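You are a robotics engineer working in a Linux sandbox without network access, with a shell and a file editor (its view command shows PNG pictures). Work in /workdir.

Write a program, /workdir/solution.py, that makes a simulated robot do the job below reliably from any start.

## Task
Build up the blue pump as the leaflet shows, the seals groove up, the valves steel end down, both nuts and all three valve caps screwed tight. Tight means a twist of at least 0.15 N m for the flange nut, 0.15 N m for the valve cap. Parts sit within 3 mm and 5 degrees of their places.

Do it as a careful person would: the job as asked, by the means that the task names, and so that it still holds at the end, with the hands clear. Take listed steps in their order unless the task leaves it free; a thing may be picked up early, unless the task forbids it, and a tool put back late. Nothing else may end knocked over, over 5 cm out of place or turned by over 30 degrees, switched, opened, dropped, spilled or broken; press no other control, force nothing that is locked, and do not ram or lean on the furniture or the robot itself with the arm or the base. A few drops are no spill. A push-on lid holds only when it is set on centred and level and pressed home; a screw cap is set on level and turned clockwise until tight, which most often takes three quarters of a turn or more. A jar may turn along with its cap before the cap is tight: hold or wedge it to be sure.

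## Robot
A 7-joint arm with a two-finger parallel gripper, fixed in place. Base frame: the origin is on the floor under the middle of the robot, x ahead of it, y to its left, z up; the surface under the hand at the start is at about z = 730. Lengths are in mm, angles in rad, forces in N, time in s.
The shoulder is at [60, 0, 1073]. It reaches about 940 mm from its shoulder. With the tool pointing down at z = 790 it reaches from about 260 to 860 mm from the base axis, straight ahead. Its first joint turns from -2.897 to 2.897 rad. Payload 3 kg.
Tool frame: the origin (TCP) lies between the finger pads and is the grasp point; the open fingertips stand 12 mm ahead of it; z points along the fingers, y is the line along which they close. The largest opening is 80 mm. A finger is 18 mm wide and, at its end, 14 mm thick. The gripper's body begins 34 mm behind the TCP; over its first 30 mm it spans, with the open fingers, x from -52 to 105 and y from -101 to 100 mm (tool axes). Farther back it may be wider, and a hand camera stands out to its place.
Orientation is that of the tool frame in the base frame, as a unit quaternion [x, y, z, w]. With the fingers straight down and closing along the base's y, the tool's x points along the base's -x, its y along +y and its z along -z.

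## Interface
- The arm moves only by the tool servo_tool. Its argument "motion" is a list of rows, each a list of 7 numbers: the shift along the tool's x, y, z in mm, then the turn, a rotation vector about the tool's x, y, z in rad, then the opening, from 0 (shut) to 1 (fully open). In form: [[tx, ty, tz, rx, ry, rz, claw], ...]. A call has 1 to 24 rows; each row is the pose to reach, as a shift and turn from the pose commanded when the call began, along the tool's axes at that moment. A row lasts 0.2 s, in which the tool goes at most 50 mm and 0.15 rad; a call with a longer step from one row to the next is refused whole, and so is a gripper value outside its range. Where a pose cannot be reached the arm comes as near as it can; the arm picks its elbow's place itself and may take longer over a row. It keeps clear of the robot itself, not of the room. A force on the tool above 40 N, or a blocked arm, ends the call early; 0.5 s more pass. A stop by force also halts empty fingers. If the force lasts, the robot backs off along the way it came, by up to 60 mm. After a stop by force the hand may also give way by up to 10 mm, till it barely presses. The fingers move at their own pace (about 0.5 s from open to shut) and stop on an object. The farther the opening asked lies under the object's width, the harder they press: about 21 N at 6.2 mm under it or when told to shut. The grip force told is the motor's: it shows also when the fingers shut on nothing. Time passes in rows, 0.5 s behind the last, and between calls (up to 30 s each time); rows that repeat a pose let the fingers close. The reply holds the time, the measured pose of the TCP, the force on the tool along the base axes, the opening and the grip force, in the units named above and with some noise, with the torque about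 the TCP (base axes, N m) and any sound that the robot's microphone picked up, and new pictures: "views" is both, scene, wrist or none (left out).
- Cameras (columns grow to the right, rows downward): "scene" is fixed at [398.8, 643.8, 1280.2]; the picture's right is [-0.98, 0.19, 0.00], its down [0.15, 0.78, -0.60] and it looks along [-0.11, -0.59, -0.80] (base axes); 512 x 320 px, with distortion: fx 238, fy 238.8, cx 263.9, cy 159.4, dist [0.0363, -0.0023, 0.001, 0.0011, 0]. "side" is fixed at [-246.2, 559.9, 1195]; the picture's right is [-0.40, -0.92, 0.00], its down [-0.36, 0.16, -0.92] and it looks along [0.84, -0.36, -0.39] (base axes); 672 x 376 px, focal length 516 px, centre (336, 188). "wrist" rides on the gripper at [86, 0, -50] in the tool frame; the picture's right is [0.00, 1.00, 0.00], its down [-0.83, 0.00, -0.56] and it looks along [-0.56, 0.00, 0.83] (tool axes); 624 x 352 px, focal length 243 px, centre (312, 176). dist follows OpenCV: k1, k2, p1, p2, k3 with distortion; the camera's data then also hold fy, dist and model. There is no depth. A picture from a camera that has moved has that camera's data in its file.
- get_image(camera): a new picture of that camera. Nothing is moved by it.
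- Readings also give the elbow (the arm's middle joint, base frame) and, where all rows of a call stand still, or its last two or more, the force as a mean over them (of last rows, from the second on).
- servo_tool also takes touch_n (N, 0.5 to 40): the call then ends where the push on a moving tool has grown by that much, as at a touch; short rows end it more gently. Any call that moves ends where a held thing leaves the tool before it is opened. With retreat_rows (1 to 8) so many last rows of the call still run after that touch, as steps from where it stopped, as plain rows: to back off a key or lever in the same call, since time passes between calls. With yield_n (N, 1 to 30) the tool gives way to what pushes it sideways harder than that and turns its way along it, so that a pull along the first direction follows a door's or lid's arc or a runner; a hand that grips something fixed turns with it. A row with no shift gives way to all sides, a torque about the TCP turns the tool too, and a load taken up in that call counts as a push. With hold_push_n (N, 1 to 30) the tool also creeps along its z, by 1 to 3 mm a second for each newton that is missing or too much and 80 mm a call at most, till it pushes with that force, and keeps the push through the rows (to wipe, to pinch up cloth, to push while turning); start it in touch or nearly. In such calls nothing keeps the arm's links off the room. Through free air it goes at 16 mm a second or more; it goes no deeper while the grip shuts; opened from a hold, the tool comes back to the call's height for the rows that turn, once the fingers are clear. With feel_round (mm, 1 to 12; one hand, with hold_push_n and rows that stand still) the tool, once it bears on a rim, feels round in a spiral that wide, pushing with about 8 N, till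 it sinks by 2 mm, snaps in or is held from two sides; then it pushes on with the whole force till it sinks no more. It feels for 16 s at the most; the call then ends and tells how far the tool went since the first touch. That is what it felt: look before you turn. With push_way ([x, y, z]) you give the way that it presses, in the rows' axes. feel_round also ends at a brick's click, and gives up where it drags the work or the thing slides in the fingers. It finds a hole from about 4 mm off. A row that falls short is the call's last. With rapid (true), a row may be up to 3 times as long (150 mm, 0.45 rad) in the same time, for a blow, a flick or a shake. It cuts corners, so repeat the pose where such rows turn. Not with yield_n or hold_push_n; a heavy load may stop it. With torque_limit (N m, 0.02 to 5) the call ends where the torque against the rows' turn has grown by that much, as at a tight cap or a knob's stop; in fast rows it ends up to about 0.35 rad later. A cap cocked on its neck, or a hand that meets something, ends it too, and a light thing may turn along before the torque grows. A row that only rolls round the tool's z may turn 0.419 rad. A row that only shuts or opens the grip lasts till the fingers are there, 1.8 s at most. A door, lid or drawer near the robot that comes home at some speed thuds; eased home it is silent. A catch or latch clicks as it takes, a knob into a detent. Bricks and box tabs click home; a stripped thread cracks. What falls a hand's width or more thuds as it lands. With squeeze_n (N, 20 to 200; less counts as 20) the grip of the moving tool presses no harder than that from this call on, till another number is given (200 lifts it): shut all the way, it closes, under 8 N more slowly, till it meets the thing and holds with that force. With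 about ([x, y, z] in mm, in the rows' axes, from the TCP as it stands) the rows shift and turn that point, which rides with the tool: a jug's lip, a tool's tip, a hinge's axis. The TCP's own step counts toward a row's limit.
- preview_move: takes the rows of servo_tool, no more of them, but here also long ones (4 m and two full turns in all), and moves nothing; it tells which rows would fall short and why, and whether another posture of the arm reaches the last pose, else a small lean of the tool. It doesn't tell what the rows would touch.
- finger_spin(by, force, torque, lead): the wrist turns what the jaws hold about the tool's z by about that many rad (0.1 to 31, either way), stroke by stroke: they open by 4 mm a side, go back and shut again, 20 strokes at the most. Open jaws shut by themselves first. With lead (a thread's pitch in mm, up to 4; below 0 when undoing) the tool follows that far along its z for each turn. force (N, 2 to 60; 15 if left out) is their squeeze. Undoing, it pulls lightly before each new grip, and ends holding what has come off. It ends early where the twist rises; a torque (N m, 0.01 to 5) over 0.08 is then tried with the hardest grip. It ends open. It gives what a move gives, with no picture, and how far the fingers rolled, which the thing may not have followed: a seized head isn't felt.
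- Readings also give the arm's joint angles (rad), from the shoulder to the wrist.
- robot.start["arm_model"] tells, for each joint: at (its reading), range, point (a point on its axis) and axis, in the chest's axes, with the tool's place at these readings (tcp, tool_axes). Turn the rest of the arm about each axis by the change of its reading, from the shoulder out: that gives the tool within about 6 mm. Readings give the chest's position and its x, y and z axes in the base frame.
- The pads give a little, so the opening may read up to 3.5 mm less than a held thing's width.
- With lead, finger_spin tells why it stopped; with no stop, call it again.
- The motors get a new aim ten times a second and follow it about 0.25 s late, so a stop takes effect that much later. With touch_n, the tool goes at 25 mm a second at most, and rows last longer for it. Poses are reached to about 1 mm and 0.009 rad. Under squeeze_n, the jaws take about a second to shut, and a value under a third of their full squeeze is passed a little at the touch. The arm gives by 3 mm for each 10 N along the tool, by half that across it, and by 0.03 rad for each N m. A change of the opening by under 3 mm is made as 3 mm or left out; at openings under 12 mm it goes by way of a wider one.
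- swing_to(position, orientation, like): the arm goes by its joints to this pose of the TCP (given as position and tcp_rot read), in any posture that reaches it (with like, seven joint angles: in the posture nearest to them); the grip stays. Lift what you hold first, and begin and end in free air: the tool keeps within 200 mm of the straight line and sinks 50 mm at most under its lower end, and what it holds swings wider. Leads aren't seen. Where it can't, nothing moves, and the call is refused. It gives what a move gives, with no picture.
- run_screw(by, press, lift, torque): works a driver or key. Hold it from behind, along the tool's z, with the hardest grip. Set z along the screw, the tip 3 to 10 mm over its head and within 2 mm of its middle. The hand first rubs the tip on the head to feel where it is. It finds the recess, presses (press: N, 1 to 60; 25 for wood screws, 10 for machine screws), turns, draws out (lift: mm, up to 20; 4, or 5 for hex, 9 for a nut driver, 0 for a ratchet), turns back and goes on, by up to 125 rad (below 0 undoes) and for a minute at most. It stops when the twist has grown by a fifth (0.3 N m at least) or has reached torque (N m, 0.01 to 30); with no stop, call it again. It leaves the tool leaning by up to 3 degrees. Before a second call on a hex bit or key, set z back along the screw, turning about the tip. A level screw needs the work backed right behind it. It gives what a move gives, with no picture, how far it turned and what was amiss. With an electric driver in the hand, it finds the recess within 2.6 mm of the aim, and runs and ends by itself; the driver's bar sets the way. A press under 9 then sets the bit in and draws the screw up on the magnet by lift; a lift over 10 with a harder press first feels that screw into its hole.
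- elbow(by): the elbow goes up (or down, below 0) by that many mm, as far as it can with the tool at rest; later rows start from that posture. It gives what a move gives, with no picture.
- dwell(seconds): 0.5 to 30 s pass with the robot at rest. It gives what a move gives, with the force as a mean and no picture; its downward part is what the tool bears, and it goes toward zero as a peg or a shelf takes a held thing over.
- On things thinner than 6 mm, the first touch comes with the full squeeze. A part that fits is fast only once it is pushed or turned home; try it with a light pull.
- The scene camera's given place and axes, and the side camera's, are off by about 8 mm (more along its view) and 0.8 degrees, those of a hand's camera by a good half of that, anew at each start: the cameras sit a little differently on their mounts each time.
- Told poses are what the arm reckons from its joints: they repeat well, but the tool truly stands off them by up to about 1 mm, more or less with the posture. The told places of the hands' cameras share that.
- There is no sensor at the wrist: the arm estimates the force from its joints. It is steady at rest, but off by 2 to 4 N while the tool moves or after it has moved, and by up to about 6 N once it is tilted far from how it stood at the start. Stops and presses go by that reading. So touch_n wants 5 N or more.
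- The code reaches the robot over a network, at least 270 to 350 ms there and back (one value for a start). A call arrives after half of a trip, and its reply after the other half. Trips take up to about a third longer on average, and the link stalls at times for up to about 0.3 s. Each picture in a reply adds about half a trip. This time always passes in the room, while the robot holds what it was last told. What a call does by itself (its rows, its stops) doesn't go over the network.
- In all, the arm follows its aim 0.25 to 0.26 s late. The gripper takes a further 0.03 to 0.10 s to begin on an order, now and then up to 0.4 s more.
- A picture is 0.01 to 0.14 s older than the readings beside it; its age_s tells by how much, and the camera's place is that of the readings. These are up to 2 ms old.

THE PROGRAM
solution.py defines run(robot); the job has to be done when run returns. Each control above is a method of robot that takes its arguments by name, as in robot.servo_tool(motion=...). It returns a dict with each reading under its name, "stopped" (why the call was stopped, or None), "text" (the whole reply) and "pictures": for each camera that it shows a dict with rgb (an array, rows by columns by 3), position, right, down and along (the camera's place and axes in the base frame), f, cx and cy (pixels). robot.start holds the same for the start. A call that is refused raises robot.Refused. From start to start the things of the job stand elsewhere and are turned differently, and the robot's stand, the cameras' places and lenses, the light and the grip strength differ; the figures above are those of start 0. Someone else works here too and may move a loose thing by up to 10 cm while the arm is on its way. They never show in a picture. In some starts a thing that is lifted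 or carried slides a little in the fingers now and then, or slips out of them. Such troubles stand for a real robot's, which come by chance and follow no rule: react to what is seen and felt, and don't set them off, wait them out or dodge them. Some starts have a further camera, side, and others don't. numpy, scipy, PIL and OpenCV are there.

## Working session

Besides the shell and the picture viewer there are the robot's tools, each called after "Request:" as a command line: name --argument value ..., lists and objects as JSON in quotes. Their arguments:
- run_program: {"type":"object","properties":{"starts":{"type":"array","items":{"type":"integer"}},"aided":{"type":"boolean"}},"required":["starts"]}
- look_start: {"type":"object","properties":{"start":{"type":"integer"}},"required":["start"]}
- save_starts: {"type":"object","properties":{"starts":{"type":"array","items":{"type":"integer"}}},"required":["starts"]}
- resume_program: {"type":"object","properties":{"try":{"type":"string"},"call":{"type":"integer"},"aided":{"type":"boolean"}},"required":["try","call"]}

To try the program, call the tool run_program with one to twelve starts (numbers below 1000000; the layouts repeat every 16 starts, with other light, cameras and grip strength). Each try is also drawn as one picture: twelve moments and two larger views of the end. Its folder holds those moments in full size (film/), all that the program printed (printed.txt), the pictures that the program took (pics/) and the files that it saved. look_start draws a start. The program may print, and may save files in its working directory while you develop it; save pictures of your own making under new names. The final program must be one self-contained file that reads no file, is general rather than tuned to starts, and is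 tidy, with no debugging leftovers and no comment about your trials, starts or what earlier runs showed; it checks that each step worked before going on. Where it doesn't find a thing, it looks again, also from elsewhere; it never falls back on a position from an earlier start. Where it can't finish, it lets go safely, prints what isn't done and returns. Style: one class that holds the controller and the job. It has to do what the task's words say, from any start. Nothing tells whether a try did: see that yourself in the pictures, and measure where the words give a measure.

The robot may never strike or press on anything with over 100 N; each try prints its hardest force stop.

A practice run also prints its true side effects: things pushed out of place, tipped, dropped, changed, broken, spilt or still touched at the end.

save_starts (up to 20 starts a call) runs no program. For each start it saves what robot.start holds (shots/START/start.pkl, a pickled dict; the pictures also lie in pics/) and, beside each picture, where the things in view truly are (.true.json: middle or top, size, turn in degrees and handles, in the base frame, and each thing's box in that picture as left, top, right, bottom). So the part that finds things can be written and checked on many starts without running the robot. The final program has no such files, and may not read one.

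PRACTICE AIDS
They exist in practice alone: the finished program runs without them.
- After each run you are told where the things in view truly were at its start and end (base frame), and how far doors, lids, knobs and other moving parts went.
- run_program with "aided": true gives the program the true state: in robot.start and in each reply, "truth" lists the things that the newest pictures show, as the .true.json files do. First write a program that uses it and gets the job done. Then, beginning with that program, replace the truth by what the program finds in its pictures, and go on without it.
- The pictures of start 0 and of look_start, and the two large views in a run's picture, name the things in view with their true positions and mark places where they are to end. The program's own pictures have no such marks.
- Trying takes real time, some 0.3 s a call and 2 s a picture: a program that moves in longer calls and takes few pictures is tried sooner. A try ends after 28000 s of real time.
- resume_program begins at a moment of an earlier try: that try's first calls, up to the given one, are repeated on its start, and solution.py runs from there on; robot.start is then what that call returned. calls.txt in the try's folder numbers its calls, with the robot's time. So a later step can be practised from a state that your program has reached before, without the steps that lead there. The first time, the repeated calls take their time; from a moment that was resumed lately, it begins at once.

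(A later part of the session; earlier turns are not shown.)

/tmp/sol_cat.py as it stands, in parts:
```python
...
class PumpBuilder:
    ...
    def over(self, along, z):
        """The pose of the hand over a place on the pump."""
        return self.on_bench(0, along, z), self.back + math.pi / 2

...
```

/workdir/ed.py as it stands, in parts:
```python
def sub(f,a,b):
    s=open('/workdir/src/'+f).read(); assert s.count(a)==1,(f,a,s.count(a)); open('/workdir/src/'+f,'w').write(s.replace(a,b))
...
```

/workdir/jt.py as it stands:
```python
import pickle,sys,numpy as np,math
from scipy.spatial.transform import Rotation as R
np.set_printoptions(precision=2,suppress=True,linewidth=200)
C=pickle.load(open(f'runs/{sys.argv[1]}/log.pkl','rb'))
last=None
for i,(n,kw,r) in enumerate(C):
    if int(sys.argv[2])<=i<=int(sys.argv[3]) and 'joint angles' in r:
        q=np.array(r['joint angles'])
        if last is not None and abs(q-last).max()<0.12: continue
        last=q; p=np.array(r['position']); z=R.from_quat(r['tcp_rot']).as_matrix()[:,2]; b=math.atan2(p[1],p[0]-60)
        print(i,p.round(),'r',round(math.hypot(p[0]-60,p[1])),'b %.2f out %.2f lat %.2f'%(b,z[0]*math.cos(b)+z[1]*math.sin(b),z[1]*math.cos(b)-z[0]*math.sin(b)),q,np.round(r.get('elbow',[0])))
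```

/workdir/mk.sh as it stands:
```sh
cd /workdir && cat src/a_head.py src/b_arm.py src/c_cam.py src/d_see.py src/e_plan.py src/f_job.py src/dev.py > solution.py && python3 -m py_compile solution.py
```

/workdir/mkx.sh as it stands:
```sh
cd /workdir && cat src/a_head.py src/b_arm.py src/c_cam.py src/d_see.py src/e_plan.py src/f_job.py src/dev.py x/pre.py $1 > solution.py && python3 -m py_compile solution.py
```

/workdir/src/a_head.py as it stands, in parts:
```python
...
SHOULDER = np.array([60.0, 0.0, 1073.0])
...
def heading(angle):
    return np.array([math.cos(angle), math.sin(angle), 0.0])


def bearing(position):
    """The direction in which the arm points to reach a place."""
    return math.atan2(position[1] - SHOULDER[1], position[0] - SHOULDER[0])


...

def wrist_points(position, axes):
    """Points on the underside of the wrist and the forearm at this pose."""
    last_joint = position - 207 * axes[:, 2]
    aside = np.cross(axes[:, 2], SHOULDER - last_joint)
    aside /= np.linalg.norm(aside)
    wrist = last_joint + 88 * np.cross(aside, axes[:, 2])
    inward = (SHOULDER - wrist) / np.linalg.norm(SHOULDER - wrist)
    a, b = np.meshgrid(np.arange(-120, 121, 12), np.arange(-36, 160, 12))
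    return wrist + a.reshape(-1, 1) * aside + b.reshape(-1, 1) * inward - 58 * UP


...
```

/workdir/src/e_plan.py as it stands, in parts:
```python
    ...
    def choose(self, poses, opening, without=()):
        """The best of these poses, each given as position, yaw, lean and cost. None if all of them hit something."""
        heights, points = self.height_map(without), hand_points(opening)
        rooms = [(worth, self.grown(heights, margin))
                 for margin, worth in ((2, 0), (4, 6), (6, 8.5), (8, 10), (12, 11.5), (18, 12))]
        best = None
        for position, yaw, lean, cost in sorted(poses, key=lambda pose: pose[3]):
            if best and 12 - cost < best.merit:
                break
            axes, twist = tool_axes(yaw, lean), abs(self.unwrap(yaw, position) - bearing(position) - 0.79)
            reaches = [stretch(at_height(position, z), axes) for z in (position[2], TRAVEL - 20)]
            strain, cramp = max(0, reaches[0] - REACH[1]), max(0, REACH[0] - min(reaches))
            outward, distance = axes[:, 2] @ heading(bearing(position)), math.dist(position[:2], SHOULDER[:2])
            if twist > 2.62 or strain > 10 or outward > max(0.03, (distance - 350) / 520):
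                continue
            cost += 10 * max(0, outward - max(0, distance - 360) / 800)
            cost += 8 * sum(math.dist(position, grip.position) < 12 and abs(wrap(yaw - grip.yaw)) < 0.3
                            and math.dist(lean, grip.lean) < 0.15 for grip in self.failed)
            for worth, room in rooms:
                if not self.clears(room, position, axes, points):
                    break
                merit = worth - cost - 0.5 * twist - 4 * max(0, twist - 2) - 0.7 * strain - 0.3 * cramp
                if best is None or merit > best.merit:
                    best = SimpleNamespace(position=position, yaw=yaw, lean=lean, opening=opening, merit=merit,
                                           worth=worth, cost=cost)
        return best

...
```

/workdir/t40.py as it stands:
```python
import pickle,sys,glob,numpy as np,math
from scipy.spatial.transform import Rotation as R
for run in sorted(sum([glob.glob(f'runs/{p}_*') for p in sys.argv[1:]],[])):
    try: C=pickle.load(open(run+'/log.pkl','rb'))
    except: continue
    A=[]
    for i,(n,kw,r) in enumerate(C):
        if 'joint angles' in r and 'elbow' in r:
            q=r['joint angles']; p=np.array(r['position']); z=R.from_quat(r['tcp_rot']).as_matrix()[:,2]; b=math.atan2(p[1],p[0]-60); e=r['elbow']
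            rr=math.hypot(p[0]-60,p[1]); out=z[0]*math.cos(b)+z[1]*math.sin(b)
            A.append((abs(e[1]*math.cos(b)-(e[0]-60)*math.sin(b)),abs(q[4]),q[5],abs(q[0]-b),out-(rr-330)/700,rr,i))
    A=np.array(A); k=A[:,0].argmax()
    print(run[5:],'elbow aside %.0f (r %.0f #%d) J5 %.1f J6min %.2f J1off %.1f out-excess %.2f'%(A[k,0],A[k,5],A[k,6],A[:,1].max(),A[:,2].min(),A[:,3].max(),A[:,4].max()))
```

```bash
cd /workdir; python3 jt.py 046_start21 56 90; echo; python3 jt.py 025_start10 300 330; echo;  python3 jt.py 047_start36 398 430; echo; python3 jt.py 049_start53 56 90
```

```text
57 [ 675. -320.  931.] r 693 b -0.48 out 0.42 lat -0.12 [-0.84  0.5   0.37  1.92 -0.74  0.39 -2.28] [ 228. -144. 1314.]
59 [489. -95. 905.] r 440 b -0.22 out 0.23 lat 0.12 [-0.95 -0.08  0.78  2.71  0.6   0.29 -2.56] [ 127.    7. 1393.]
60 [490. -96. 821.] r 441 b -0.22 out 0.22 lat 0.12 [-0.8   0.26  0.55  2.71  0.12 -0.01 -2.25] [ 195.  -78. 1360.]
68 [490. -95. 771.] r 440 b -0.22 out 0.23 lat 0.12 [-0.64  0.44  0.38  2.67  0.09 -0.16 -2.25] [ 241.  -98. 1327.]
73 [489. -96. 930.] r 439 b -0.22 out 0.23 lat 0.12 [-1.18 -0.23  1.02  2.69  0.76  0.44 -2.66] [ 113.   56. 1390.]
74 [ 472. -171.  931.] r 446 b -0.39 out 0.24 lat 0.10 [-1.32 -0.2   1.    2.68  0.69  0.4  -2.5 ] [ 122.   36. 1392.]
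75 [ 474. -170.  806.] r 447 b -0.39 out 0.24 lat 0.10 [-0.86  0.32  0.37  2.68 -0.2  -0.07 -1.9 ] [ 195. -111. 1349.]
83 [ 472. -171.  772.] r 446 b -0.39 out 0.23 lat 0.10 [-0.72  0.43  0.23  2.65 -0.19 -0.15 -1.9 ] [ 226. -121. 1327.]
87 [ 472. -171.  905.] r 446 b -0.39 out 0.23 lat 0.10 [-1.52 -0.1   1.2   2.69  0.65  0.3  -2.49] [ 137.    6. 1390.]
88 [ 473. -171.  905.] r 447 b -0.39 out 0.00 lat 0.00 [-1.73 -0.03  1.34  2.57  0.04  0.58 -2.  ] [ 138.  -23. 1389.]
89 [ 473. -171.  821.] r 447 b -0.39 out -0.00 lat -0.00 [-1.33  0.38  0.83  2.53 -0.68  0.45 -1.48] [ 158. -149. 1347.]

300 [ 545. -121.  822.] r 500 b -0.24 out -0.01 lat 0.00 [ 1.68 -0.83 -1.99  2.29 -1.13  0.84 -1.07] [ 164. -246. 1262.]
306 [ 544. -121.  906.] r 499 b -0.24 out -0.01 lat 0.00 [ 1.5  -0.74 -1.73  2.32 -0.95  0.96 -1.17] [ 125. -228. 1297.]
307 [ 446. -134.  905.] r 408 b -0.34 out 0.26 lat 0.06 [ 0.91 -0.67 -1.49  2.74 -1.26  0.56 -0.99] [   6. -202. 1324.]
308 [ 445. -135.  821.] r 408 b -0.34 out 0.24 lat 0.07 [ 1.3  -0.67 -1.96  2.65 -1.61  0.44 -0.74] [  74. -234. 1301.]
311 [ 445. -134.  771.] r 408 b -0.34 out 0.25 lat 0.06 [ 1.43 -0.82 -2.13  2.57 -1.86  0.49 -0.6 ] [  92. -269. 1256.]
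316 [ 443. -134.  930.] r 406 b -0.34 out 0.24 lat 0.06 [ 0.8  -0.7  -1.35  2.75 -1.14  0.63 -1.09] [ -15. -193. 1326.]
317 [ 424. -148.  930.] r 393 b -0.39 out 0.24 lat 0.10 [ 0.7  -0.77 -1.34  2.79 -1.16  0.65 -1.22] [ -45. -195. 1312.]
318 [ 423. -148.  806.] r 392 b -0.39 out 0.24 lat 0.10 [ 1.25 -0.7  -2.03  2.66 -1.69  0.41 -0.85] [  58. -243. 1291.]
320 [ 423. -149.  771.] r 392 b -0.39 out 0.24 lat 0.10 [ 1.33 -0.81 -2.14  2.61 -1.85  0.45 -0.76] [  67. -269. 1258.]
323 [ 423. -148.  904.] r 392 b -0.39 out 0.24 lat 0.10 [ 0.77 -0.66 -1.44  2.79 -1.18  0.53 -1.21] [ -16. -188. 1329.]
324 [ 423. -148.  905.] r 392 b -0.39 out -0.00 lat 0.00 [ 0.92 -0.65 -1.42  2.67 -0.94  0.84 -1.3 ] [  14. -194. 1331.]
325 [ 423. -149.  821.] r 392 b -0.39 out -0.00 lat -0.00 [ 1.3  -0.58 -1.9   2.64 -1.13  0.61 -1.17] [  84. -209. 1323.]

398 [435. 407. 822.] r 553 b 0.83 out 0.00 lat 0.00 [ 1.09  0.45 -0.25  2.2   0.23  0.52 -1.69] [ 175.  176. 1323.]
401 [434. 406. 905.] r 552 b 0.83 out 0.00 lat -0.00 [ 1.11  0.26 -0.29  2.21  0.11  0.68 -1.6 ] [ 151.  132. 1358.]
402 [396. 319. 905.] r 463 b 0.76 out 0.17 lat -0.03 [ 1.11 -0.   -0.36  2.63 -0.1   0.35 -1.28] [ 120.   56. 1389.]
403 [396. 319. 827.] r 463 b 0.76 out 0.16 lat -0.03 [ 1.09  0.25 -0.28  2.61  0.19  0.13 -1.49] [ 151.  127. 1360.]
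407 [395. 319. 776.] r 462 b 0.76 out 0.17 lat -0.03 [ 0.95  0.41 -0.12  2.58  0.26 -0.   -1.55] [ 184.  157. 1331.]
412 [394. 318. 905.] r 462 b 0.76 out 0.16 lat -0.03 [ 1.19 -0.   -0.43  2.63 -0.11  0.35 -1.27] [ 119.   55. 1389.]
414 [297. 335. 930.] r 410 b 0.95 out 0.17 lat -0.03 [ 1.23 -0.22 -0.3   2.79 -0.23  0.4  -1.23] [  86.   -2. 1399.]
415 [298. 335. 812.] r 411 b 0.95 out 0.16 lat -0.03 [ 1.16  0.2  -0.18  2.77  0.04  0.   -1.42] [ 130.  126. 1366.]
418 [297. 335. 930.] r 410 b 0.95 out 0.17 lat -0.02 [ 1.31 -0.23 -0.4   2.78 -0.27  0.41 -1.2 ] [  91.   -6. 1398.]
419 [433. 337. 930.] r 503 b 0.73 out 0.00 lat 0.00 [ 1.11  0.09 -0.37  2.37  0.05  0.69 -0.08] [ 133.   79. 1381.]
420 [485. 174. 931.] r 459 b 0.39 out -0.27 lat -0.12 [ 0.91  0.1  -0.49  2.31 -0.07  1.03 -0.33] [ 155.   59. 1380.]
422 [363. 294. 929.] r 422 b 0.77 out -0.30 lat -0.01 [ 1.07  0.01 -0.29  2.41 -0.01  1.02 -0.01] [ 121.   61. 1388.]
424 [244. 414. 930.] r 454 b 1.15 out -0.28 lat 0.11 [ 1.22  0.08 -0.1   2.32  0.13  1.03  0.26] [ 105.   98. 1381.]
426 [329. 499. 930.] r 567 b 1.08 out -0.28 lat 0.08 [ 1.15  0.38 -0.11  1.89  0.13  1.17  0.19] [ 147.  173. 1336.]
428 [447. 379. 930.] r 542 b 0.78 out -0.29 lat -0.00 [ 0.97  0.32 -0.2   1.99  0.07  1.14 -0.06] [ 174.  135. 1348.]
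430 [568. 257. 930.] r 570 b 0.47 out -0.28 lat -0.09 [ 0.8   0.41 -0.34  1.87  0.05  1.17 -0.34] [ 217.  123. 1332.]

57 [ 673. -320.  930.] r 692 b -0.48 out 0.41 lat -0.13 [-0.27  0.47 -0.22  1.97 -0.17  0.29 -2.66] [ 262.  -75. 1318.]
59 [489. -96. 904.] r 440 b -0.22 out 0.23 lat 0.11 [-0.16 -0.06 -0.03  2.73  0.44  0.25 -2.44] [ 122.  -12. 1393.]
60 [489. -95. 821.] r 439 b -0.22 out 0.23 lat 0.13 [-0.17  0.23  0.08  2.62  1.06  0.09 -2.98] [ 212.  -19. 1362.]
64 [489. -95. 771.] r 440 b -0.22 out 0.23 lat 0.12 [-0.37  0.44  0.31  2.48  1.45 -0.04 -3.4 ] [ 260.  -51. 1326.]
68 [489. -96. 786.] r 440 b -0.22 out 0.22 lat 0.12 [-0.3   0.37  0.23  2.54  1.29  0.01 -3.22] [ 246.  -38. 1339.]
69 [489. -95. 930.] r 439 b -0.22 out 0.23 lat 0.12 [-0.11 -0.14 -0.1   2.73  0.33  0.33 -2.35] [  96.  -12. 1397.]
70 [ 472. -170.  930.] r 445 b -0.39 out 0.24 lat 0.10 [-0.23 -0.13 -0.15  2.72  0.25  0.32 -2.19] [  97.  -22. 1397.]
71 [ 472. -170.  806.] r 446 b -0.39 out 0.24 lat 0.10 [-0.36  0.3   0.12  2.58  1.12  0.03 -2.94] [ 224.  -51. 1351.]
78 [ 472. -171.  780.] r 446 b -0.39 out 0.25 lat 0.10 [-0.48  0.41  0.26  2.49  1.41 -0.04 -3.25] [ 247.  -75. 1330.]
82 [ 472. -171.  792.] r 446 b -0.39 out 0.24 lat 0.10 [-0.43  0.36  0.2   2.53  1.29 -0.   -3.11] [ 237.  -64. 1340.]
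83 [ 472. -171.  906.] r 447 b -0.39 out 0.24 lat 0.10 [-0.17 -0.05 -0.19  2.72  0.37  0.24 -2.29] [ 122.  -27. 1393.]
84 [ 472. -171.  905.] r 446 b -0.39 out 0.00 lat -0.00 [-0.22 -0.01 -0.17  2.57 -0.01  0.57 -1.95] [ 134.  -31. 1390.]
85 [ 471. -170.  821.] r 445 b -0.39 out 0.00 lat -0.00 [-0.24  0.23 -0.14  2.58  0.09  0.34 -2.03] [ 204.  -47. 1362.]
90 [ 474. -172.  771.] r 448 b -0.39 out 0.00 lat -0.00 [-0.28  0.39 -0.08  2.53  0.14  0.22 -2.07] [ 246.  -61. 1334.]
```

```bash
cd /workdir; python3 jt.py 049_start49 120 225 | cut -c1-130; echo; python3 t40.py 049 047 046
```

```text
120 [409.  66. 747.] r 355 b 0.19 out -0.14 lat -0.77 [ 1.05  0.59 -0.51  2.48 -0.69  0.79 -0.37] [ 212.  184. 1296.]
124 [408.  66. 905.] r 355 b 0.19 out -0.14 lat -0.77 [ 1.11  0.04 -0.58  2.59 -0.79  1.21 -0.49] [ 136.   51. 1386.]
125 [413.  57. 904.] r 358 b 0.16 out 0.08 lat 0.47 [ 1.18 -0.7  -1.41  2.85 -0.39  0.55 -1.38] [  61. -209. 1324.]
126 [413.  58. 783.] r 358 b 0.16 out 0.08 lat 0.48 [ 1.84 -0.67 -2.15  2.79 -0.44  0.17 -1.5 ] [ 187. -204. 1294.]
133 [413.  58. 756.] r 357 b 0.16 out 0.09 lat 0.47 [ 1.98 -0.7  -2.31  2.76 -0.47  0.08 -1.5 ] [ 215. -201. 1279.]
137 [413.  57. 800.] r 358 b 0.16 out 0.09 lat 0.47 [ 1.75 -0.64 -2.06  2.81 -0.45  0.2  -1.48] [ 170. -203. 1304.]
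139 [413.  58. 930.] r 358 b 0.16 out 0.09 lat 0.47 [ 1.08 -0.75 -1.3   2.85 -0.38  0.62 -1.35] [  37. -213. 1320.]
140 [547. -69. 930.] r 491 b -0.14 out -0.00 lat 0.00 [ 0.91  0.11 -1.04  2.41  0.15  0.69 -0.25] [ 162.   15. 1383.]
141 [ 466. -186.  930.] r 446 b -0.43 out -0.27 lat -0.12 [ 0.8   0.16 -1.2   2.35  0.03  1.01 -0.44] [ 170.    3. 1380.]
143 [466. -15. 930.] r 406 b -0.04 out -0.30 lat -0.01 [ 0.99 -0.07 -1.03  2.47 -0.08  1.01  0.02] [ 130.  -21. 1391.]
145 [466. 155. 929.] r 434 b 0.36 out -0.28 lat 0.10 [ 1.13  0.05 -0.79  2.39  0.15  1.01  0.24] [ 145.   40. 1386.]
147 [586. 154. 931.] r 548 b 0.29 out -0.28 lat 0.08 [ 0.99  0.45 -0.79  1.95  0.41  1.2  -0.01] [ 213.  126. 1332.]
149 [585. -16. 929.] r 526 b -0.03 out -0.29 lat -0.00 [ 0.83  0.43 -0.92  2.04  0.34  1.16 -0.28] [ 228.   87. 1339.]
151 [ 586. -184.  931.] r 557 b -0.34 out -0.28 lat -0.10 [ 0.53  0.55 -0.94  1.92  0.35  1.2  -0.58] [ 272.   48. 1316.]
153 [ 595. -130.  930.] r 551 b -0.24 out 0.00 lat -0.01 [ 0.42  0.26 -0.67  2.2   0.22  0.75 -1.97] [ 211.   12. 1362.]
154 [ 556. -185.  931.] r 529 b -0.36 out 0.27 lat -0.09 [ 0.3   0.1  -0.65  2.48 -0.1   0.31 -2.74] [ 169.  -18. 1380.]
156 [555. -15. 929.] r 496 b -0.03 out 0.29 lat -0.09 [ 0.46  0.   -0.5   2.59 -0.31  0.27 -2.58] [ 143.   -3. 1389.]
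158 [555. 154. 931.] r 519 b 0.30 out 0.28 lat -0.08 [ 0.59  0.06 -0.3   2.51 -0.23  0.29 -2.63] [ 154.   34. 1384.]
160 [675. 155. 930.] r 634 b 0.25 out 0.41 lat -0.13 [ 0.53  0.33 -0.29  2.19 -0.22  0.2  -2.62] [ 226.   69. 1346.]
162 [675. -16. 930.] r 615 b -0.03 out 0.42 lat -0.12 [ 0.37  0.3  -0.4   2.27 -0.15  0.16 -2.67] [ 227.   30. 1352.]
164 [ 677. -183.  930.] r 643 b -0.29 out 0.42 lat -0.13 [ 0.13  0.37 -0.41  2.17 -0.03  0.2  -2.76] [ 248.   -9. 1340.]
166 [521. -41. 915.] r 463 b -0.09 out -0.18 lat -0.04 [ 1.06  0.2  -1.13  2.38  0.18  0.87 -0.34] [ 172.   47. 1376.]
167 [414.  58. 905.] r 359 b 0.16 out -0.00 lat 0.00 [ 0.79 -0.3  -0.7   2.84 -0.36  0.57  2.  ] [  73.  -62. 1393.]
168 [415.  58. 774.] r 359 b 0.16 out 0.00 lat -0.00 [ 0.68  0.3  -0.34  2.76  0.76  0.13  1.16] [ 206.   84. 1353.]
170 [415.  58. 905.] r 359 b 0.16 out 0.00 lat -0.00 [ 0.85 -0.32 -0.77  2.84 -0.42  0.58  2.03] [  74.  -71. 1391.]
171 [414.  59. 905.] r 358 b 0.17 out 0.00 lat 0.00 [ 1.1  -0.43 -1.06  2.81 -0.65  0.65  0.61] [  81. -119. 1376.]
172 [414.  57. 775.] r 359 b 0.16 out -0.00 lat -0.00 [ 2.38 -0.38 -2.46  2.71 -1.09  0.27  0.96] [ 224.  -85. 1343.]
174 [413.  58. 905.] r 358 b 0.16 out 0.00 lat -0.00 [ 1.13 -0.46 -1.09  2.81 -0.69  0.67  0.65] [  81. -127. 1373.]
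175 [414.  59. 905.] r 359 b 0.17 out 0.00 lat -0.00 [ 1.33 -0.71 -1.32  2.77 -0.98  0.86 -0.73] [  92. -203. 1327.]
176 [413.  58. 775.] r 358 b 0.16 out -0.00 lat -0.00 [ 1.96 -0.63 -2.1   2.68 -1.38  0.55 -0.45] [ 210. -176. 1303.]
178 [412.  58. 905.] r 357 b 0.16 out -0.00 lat -0.00 [ 1.3  -0.67 -1.29  2.78 -0.94  0.84 -0.74] [  88. -194. 1334.]
179 [414.  58. 904.] r 359 b 0.16 out 0.00 lat -0.00 [ 1.41 -0.94 -1.4   2.75 -1.15  1.05 -2.19] [  99. -256. 1272.]
180 [413.  58. 775.] r 357 b 0.16 out -0.00 lat -0.00 [ 1.77 -0.91 -1.96  2.67 -1.55  0.82 -1.98] [ 189. -248. 1242.]
182 [413.  58. 906.] r 358 b 0.16 out 0.00 lat -0.00 [ 1.39 -0.92 -1.39  2.75 -1.14  1.04 -2.19] [  97. -253. 1277.]
183 [413.  57. 904.] r 357 b 0.16 out -0.13 lat -0.77 [ 1.64  0.07 -1.14  2.59 -0.77  1.17 -0.54] [ 131.   63. 1386.]
184 [413.  60. 796.] r 358 b 0.17 out -0.13 lat -0.77 [ 1.44  0.56 -0.87  2.57 -0.48  0.76 -0.59] [ 151.  203. 1312.]
191 [413.  59. 746.] r 358 b 0.16 out -0.13 lat -0.77 [ 1.33  0.71 -0.74  2.52 -0.42  0.66 -0.57] [ 175.  231. 1272.]
202 [412.  59. 905.] r 357 b 0.17 out -0.13 lat -0.77 [ 1.71  0.07 -1.2   2.6  -0.77  1.16 -0.53] [ 129.   62. 1386.]
203 [545. -71. 916.] r 490 b -0.15 out 0.11 lat -0.77 [ 1.22  0.44 -1.13  2.38 -0.71  0.82 -0.92] [ 188.  130. 1344.]
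204 [545. -69. 915.] r 490 b -0.14 out 0.18 lat 0.02 [ 0.99  0.09 -1.1   2.54  0.24  0.39 -0.29] [ 157.   13. 1385.]
205 [546. -70. 915.] r 491 b -0.14 out 0.45 lat -0.17 [ 1.28  0.25 -1.3   2.69  0.24 -0.06  0.32] [ 165.   73. 1374.]
206 [391. 136. 904.] r 357 b 0.39 out 0.29 lat -0.38 [ 2.62  0.59 -1.8   2.99  0.47  0.19  0.88] [ -40.  150. 1345.]
207 [392. 136. 783.] r 358 b 0.39 out 0.30 lat -0.38 [ 1.63  0.58 -0.82  2.91  0.31 -0.27  1.13] [ 108.  223. 1306.]
214 [391. 136. 756.] r 358 b 0.39 out 0.29 lat -0.37 [ 1.48  0.66 -0.68  2.87  0.27 -0.35  1.19] [ 133.  238. 1284.]
218 [390. 136. 930.] r 356 b 0.39 out 0.30 lat -0.37 [ 1.61  0.09 -0.79  2.55  2.29 -0.57 -1.07] [ 115.   88. 1383.]
219 [480.  15. 929.] r 420 b 0.04 out 0.21 lat -0.05 [-0.29  0.2   0.44  2.2   2.85 -0.57 -2.57] [ 199.   -6. 1368.]
224 [484.  -6. 924.] r 424 b -0.01 out 0.20 lat -0.03 [-0.4   0.23  0.48  2.19  2.88 -0.57 -2.69] [ 206.  -21. 1365.]

046_start16 elbow aside 80 (r 628 #28) J5 0.7 J6min 0.19 J1off 0.6 out-excess -0.05
046_start17 elbow aside 141 (r 549 #28) J5 1.7 J6min -0.28 J1off 2.6 out-excess 0.16
046_start18 elbow aside 127 (r 625 #28) J5 0.7 J6min 0.22 J1off 1.0 out-excess -0.05
046_start19 elbow aside 100 (r 649 #98) J5 1.1 J6min 0.12 J1off 1.1 out-excess 0.02
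046_start21 elbow aside 170 (r 494 #345) J5 1.4 J6min -0.16 J1off 1.6 out-excess 0.07
046_start23 elbow aside 321 (r 320 #270) J5 1.8 J6min 0.04 J1off 2.3 out-excess 0.19
047_start29 elbow aside 254 (r 454 #558) J5 2.7 J6min -0.03 J1off 1.9 out-excess 0.31
047_start31 elbow aside 132 (r 687 #1040) J5 1.2 J6min 0.10 J1off 1.2 out-excess -0.05
047_start32 elbow aside 120 (r 640 #635) J5 1.1 J6min 0.22 J1off 1.0 out-excess -0.05
047_start33 elbow aside 78 (r 418 #331) J5 2.3 J6min -0.06 J1off 0.8 out-excess 0.29
047_start34 elbow aside 136 (r 637 #712) J5 1.0 J6min -0.37 J1off 1.1 out-excess 0.15
047_start35 elbow aside 132 (r 410 #333) J5 1.2 J6min 0.12 J1off 2.0 out-excess 0.02
047_start36 elbow aside 127 (r 664 #862) J5 1.2 J6min -0.01 J1off 1.4 out-excess 0.05
047_start9 elbow aside 155 (r 584 #977) J5 1.0 J6min -0.37 J1off 1.2 out-excess 0.16
049_start49 elbow aside 301 (r 496 #2552) J5 2.9 J6min -0.58 J1off 2.4 out-excess 0.26
049_start51 elbow aside 226 (r 388 #577) J5 2.2 J6min -0.58 J1off 2.1 out-excess 0.30
049_start53 elbow aside 326 (r 438 #319) J5 1.6 J6min -0.05 J1off 2.5 out-excess 0.08
049_start57 elbow aside 284 (r 506 #151) J5 2.3 J6min -0.01 J1off 1.7 out-excess 0.29
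049_start60 elbow aside 141 (r 321 #79) J5 1.2 J6min 0.02 J1off 1.8 out-excess 0.09
049_start61 elbow aside 222 (r 353 #158) J5 2.9 J6min -0.59 J1off 2.6 out-excess 0.26
```

```bash
cd /workdir; cat ed.py; python3 - <<'E'
from ed import *
sub('src/e_plan.py','''            outward, distance = axes[:, 2] @ heading(bearing(position)), math.dist(position[:2], SHOULDER[:2])
            if twist > 2.62 or strain > 10 or outward > max(0.03, (distance - 350) / 520):
                continue
            cost += 10 * max(0, outward - max(0, distance - 360) / 800)
''','''            past_straight = wrist_overbend(position, axes)
            if twist > 2.62 or strain > 10 or past_straight > 0.21:
                continue
            cost += 20 * past_straight
''')
sub('src/a_head.py','''def wrist_points(position, axes):''','''def wrist_overbend(position, axes):
    """By how much a hand that leans away from the robot takes the wrist past straight, where it may flip over."""
    straight = max(0, math.dist(position[:2], SHOULDER[:2]) - 360) / 800
    return max(0, axes[:, 2] @ heading(bearing(position)) - straight)


def wrist_points(position, axes):''')
E
time python3 t41.py
```

```text
def sub(f,a,b):
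    s=open('/workdir/src/'+f).read(); assert s.count(a)==1,(f,a,s.count(a)); open('/workdir/src/'+f,'w').write(s.replace(a,b))
def between(f,a,b,new):
    s=open('/workdir/src/'+f).read(); i=s.index(a); j=s.index(b,i) if b else len(s); open('/workdir/src/'+f,'w').write(s[:i]+new+s[j:])
13 2
0  [sea r580 0.00,0.2 out-0.04 w11.5>12]
1  [hea r444 -0.17,0.0 out0.17 w10>12] [nut r755 0.00,-0.2 out0.04 w11.5>12] nut w6 m2 [cap r644 0.00,0.1 out0.10 w10>12]
2  [ret r846 0.00,0.6 out0.45 w8.5>12] [ret r681 0.00,0.5 out-0.48 w10>12] [hea r505 -0.09,0.0 out0.08 w8.5>11.5] [nut r696 0.00,-0.4 out0.31 w11.5>8.5] [nut r748 0.00,0.1 out-0.10 w6>12]
3  [dow r639 0.00,0.5 out-0.47 w11.5>12] [sea r544 0.00,-0.3 out0.09 w11.5>11.5]
4  [hea r463 -0.17,0.0 out0.17 w0>11.5]
5  [hea r440 -0.17,0.0 out0.15 w0>11.5]
7  [val r526 0.00,-0.2 out-0.20 w11.5>11.5] [cap r251 0.00,0.3 out-0.29 w12>12]
9  [hea r476 0.00,0.0 out0.00 w12>12] [ret r526 0.00,-0.2 out0.18 w0>12] [cap r597 0.00,-0.2 out0.16 w10>12]
10  [ret r616 0.00,0.2 out-0.13 w11.5>12] NO head [nut r824 0.24,-0.1 out0.25 w10>12]
12  [hea r336 0.00,0.0 out0.00 w12>12] [ret r431 0.00,-0.1 out0.10 w8.5>12] [nut r722 0.00,-0.2 out0.17 w11.5>6] [cap r549 0.00,-0.3 out0.14 w11.5>11.5]
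13  [hea r380 0.00,0.0 out0.00 w10>12] [dow r445 0.08,-0.1 out0.12 w0>11.5] [cap r595 0.00,-0.2 out-0.18 w11.5>11.5]
14  [nut r842 0.16,-0.3 out0.32 w12>12] [cap r613 0.00,-0.4 out-0.01 w10>10]
15  [dow r694 0.00,0.3 out-0.28 w11.5>12] [hea r479 0.00,0.0 out0.00 w10>12] [dow r544 0.00,-0.2 out0.19 w6>12] [ret r696 0.00,0.4 out-0.36 w11.5>12]Traceback (most recent call last):
  File "<stdin>", line 2, in <module>
  File "/workdir/ed.py", line 2, in sub
    s=open('/workdir/src/'+f).read(); assert s.count(a)==1,(f,a,s.count(a)); open('/workdir/src/'+f,'w').write(s.replace(a,b))
      ~~~~^^^^^^^^^^^^^^^^^^^
FileNotFoundError: [Errno 2] No such file or directory: '/workdir/src/src/e_plan.py'

real	1m2.642s
user	2m0.995s
sys	0m1.743s
```

```bash
cd /workdir; python3 - <<'E'
from ed import *
sub('e_plan.py','''            outward, distance = axes[:, 2] @ heading(bearing(position)), math.dist(position[:2], SHOULDER[:2])
            if twist > 2.62 or strain > 10 or outward > max(0.03, (distance - 350) / 520):
                continue
            cost += 10 * max(0, outward - max(0, distance - 360) / 800)
''','''            past_straight = wrist_overbend(position, axes)
            if twist > 2.62 or strain > 10 or past_straight > 0.21:
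                continue
            cost += 20 * past_straight
''')
sub('a_head.py','''def wrist_points(position, axes):''','''def wrist_overbend(position, axes):
    """By how much a hand that leans away from the robot takes the wrist past straight, where it may flip over."""
    straight = max(0, math.dist(position[:2], SHOULDER[:2]) - 360) / 800
    return max(0, axes[:, 2] @ heading(bearing(position)) - straight)


def wrist_points(position, axes):''')
E
time python3 t41.py
```

```text
13 2
0  [sea r580 0.00,0.2 out-0.04 w11.5>12]
1  [hea r444 -0.17,0.0 out0.17 w10>12] [nut r755 0.00,-0.2 out0.04 w11.5>11.5] nut w6 m2 [cap r644 0.00,0.1 out0.10 w10>12]
2  [ret r846 0.00,0.6 out0.45 w8.5>12] [ret r681 0.00,0.5 out-0.48 w10>12] [hea r505 -0.09,0.0 out0.08 w8.5>11.5] [nut r696 0.00,-0.4 out0.31 w11.5>8.5] [nut r748 0.00,0.1 out-0.10 w6>12]
3  [dow r639 0.00,0.5 out-0.47 w11.5>12] [sea r544 0.00,-0.3 out0.09 w11.5>11.5]
4  [hea r463 -0.17,0.0 out0.17 w0>11.5]
5  [hea r440 -0.26,0.0 out0.23 w10>12]
7  [val r526 0.00,-0.2 out-0.20 w11.5>12] [cap r251 0.00,0.3 out-0.29 w12>12]
9  [hea r476 0.00,0.0 out0.00 w12>12] [ret r526 0.00,-0.2 out0.18 w0>12] [cap r597 0.00,-0.2 out0.16 w10>12]
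10  [ret r616 0.00,0.2 out-0.13 w11.5>12] [hea r409 -0.26,0.0 out0.25 w10>12] [nut r824 0.24,-0.1 out0.25 w10>12]
12  [hea r336 0.00,0.0 out0.00 w12>12] [ret r431 0.00,-0.1 out0.10 w8.5>12] [nut r722 0.00,-0.2 out0.17 w11.5>12] [cap r549 0.00,-0.3 out0.14 w11.5>12]
13  [hea r380 0.00,0.0 out0.00 w10>12] [dow r445 0.08,-0.1 out0.12 w0>11.5] [cap r595 0.00,-0.2 out-0.18 w11.5>12]
14  [nut r842 0.16,-0.3 out0.32 w12>11.5] [cap r613 0.00,-0.4 out-0.01 w10>12]
15  [dow r694 0.00,0.3 out-0.28 w11.5>12] [hea r479 0.00,0.0 out0.00 w10>12] [dow r544 0.00,-0.2 out0.19 w6>12] [ret r696 0.00,0.4 out-0.36 w11.5>12]
real	0m57.247s
user	1m51.809s
sys	0m1.628s
```

```bash
cd /workdir; sh mk.sh; rm -rf src_v5; cp -r src src_v5
```

```text
(no output)
```

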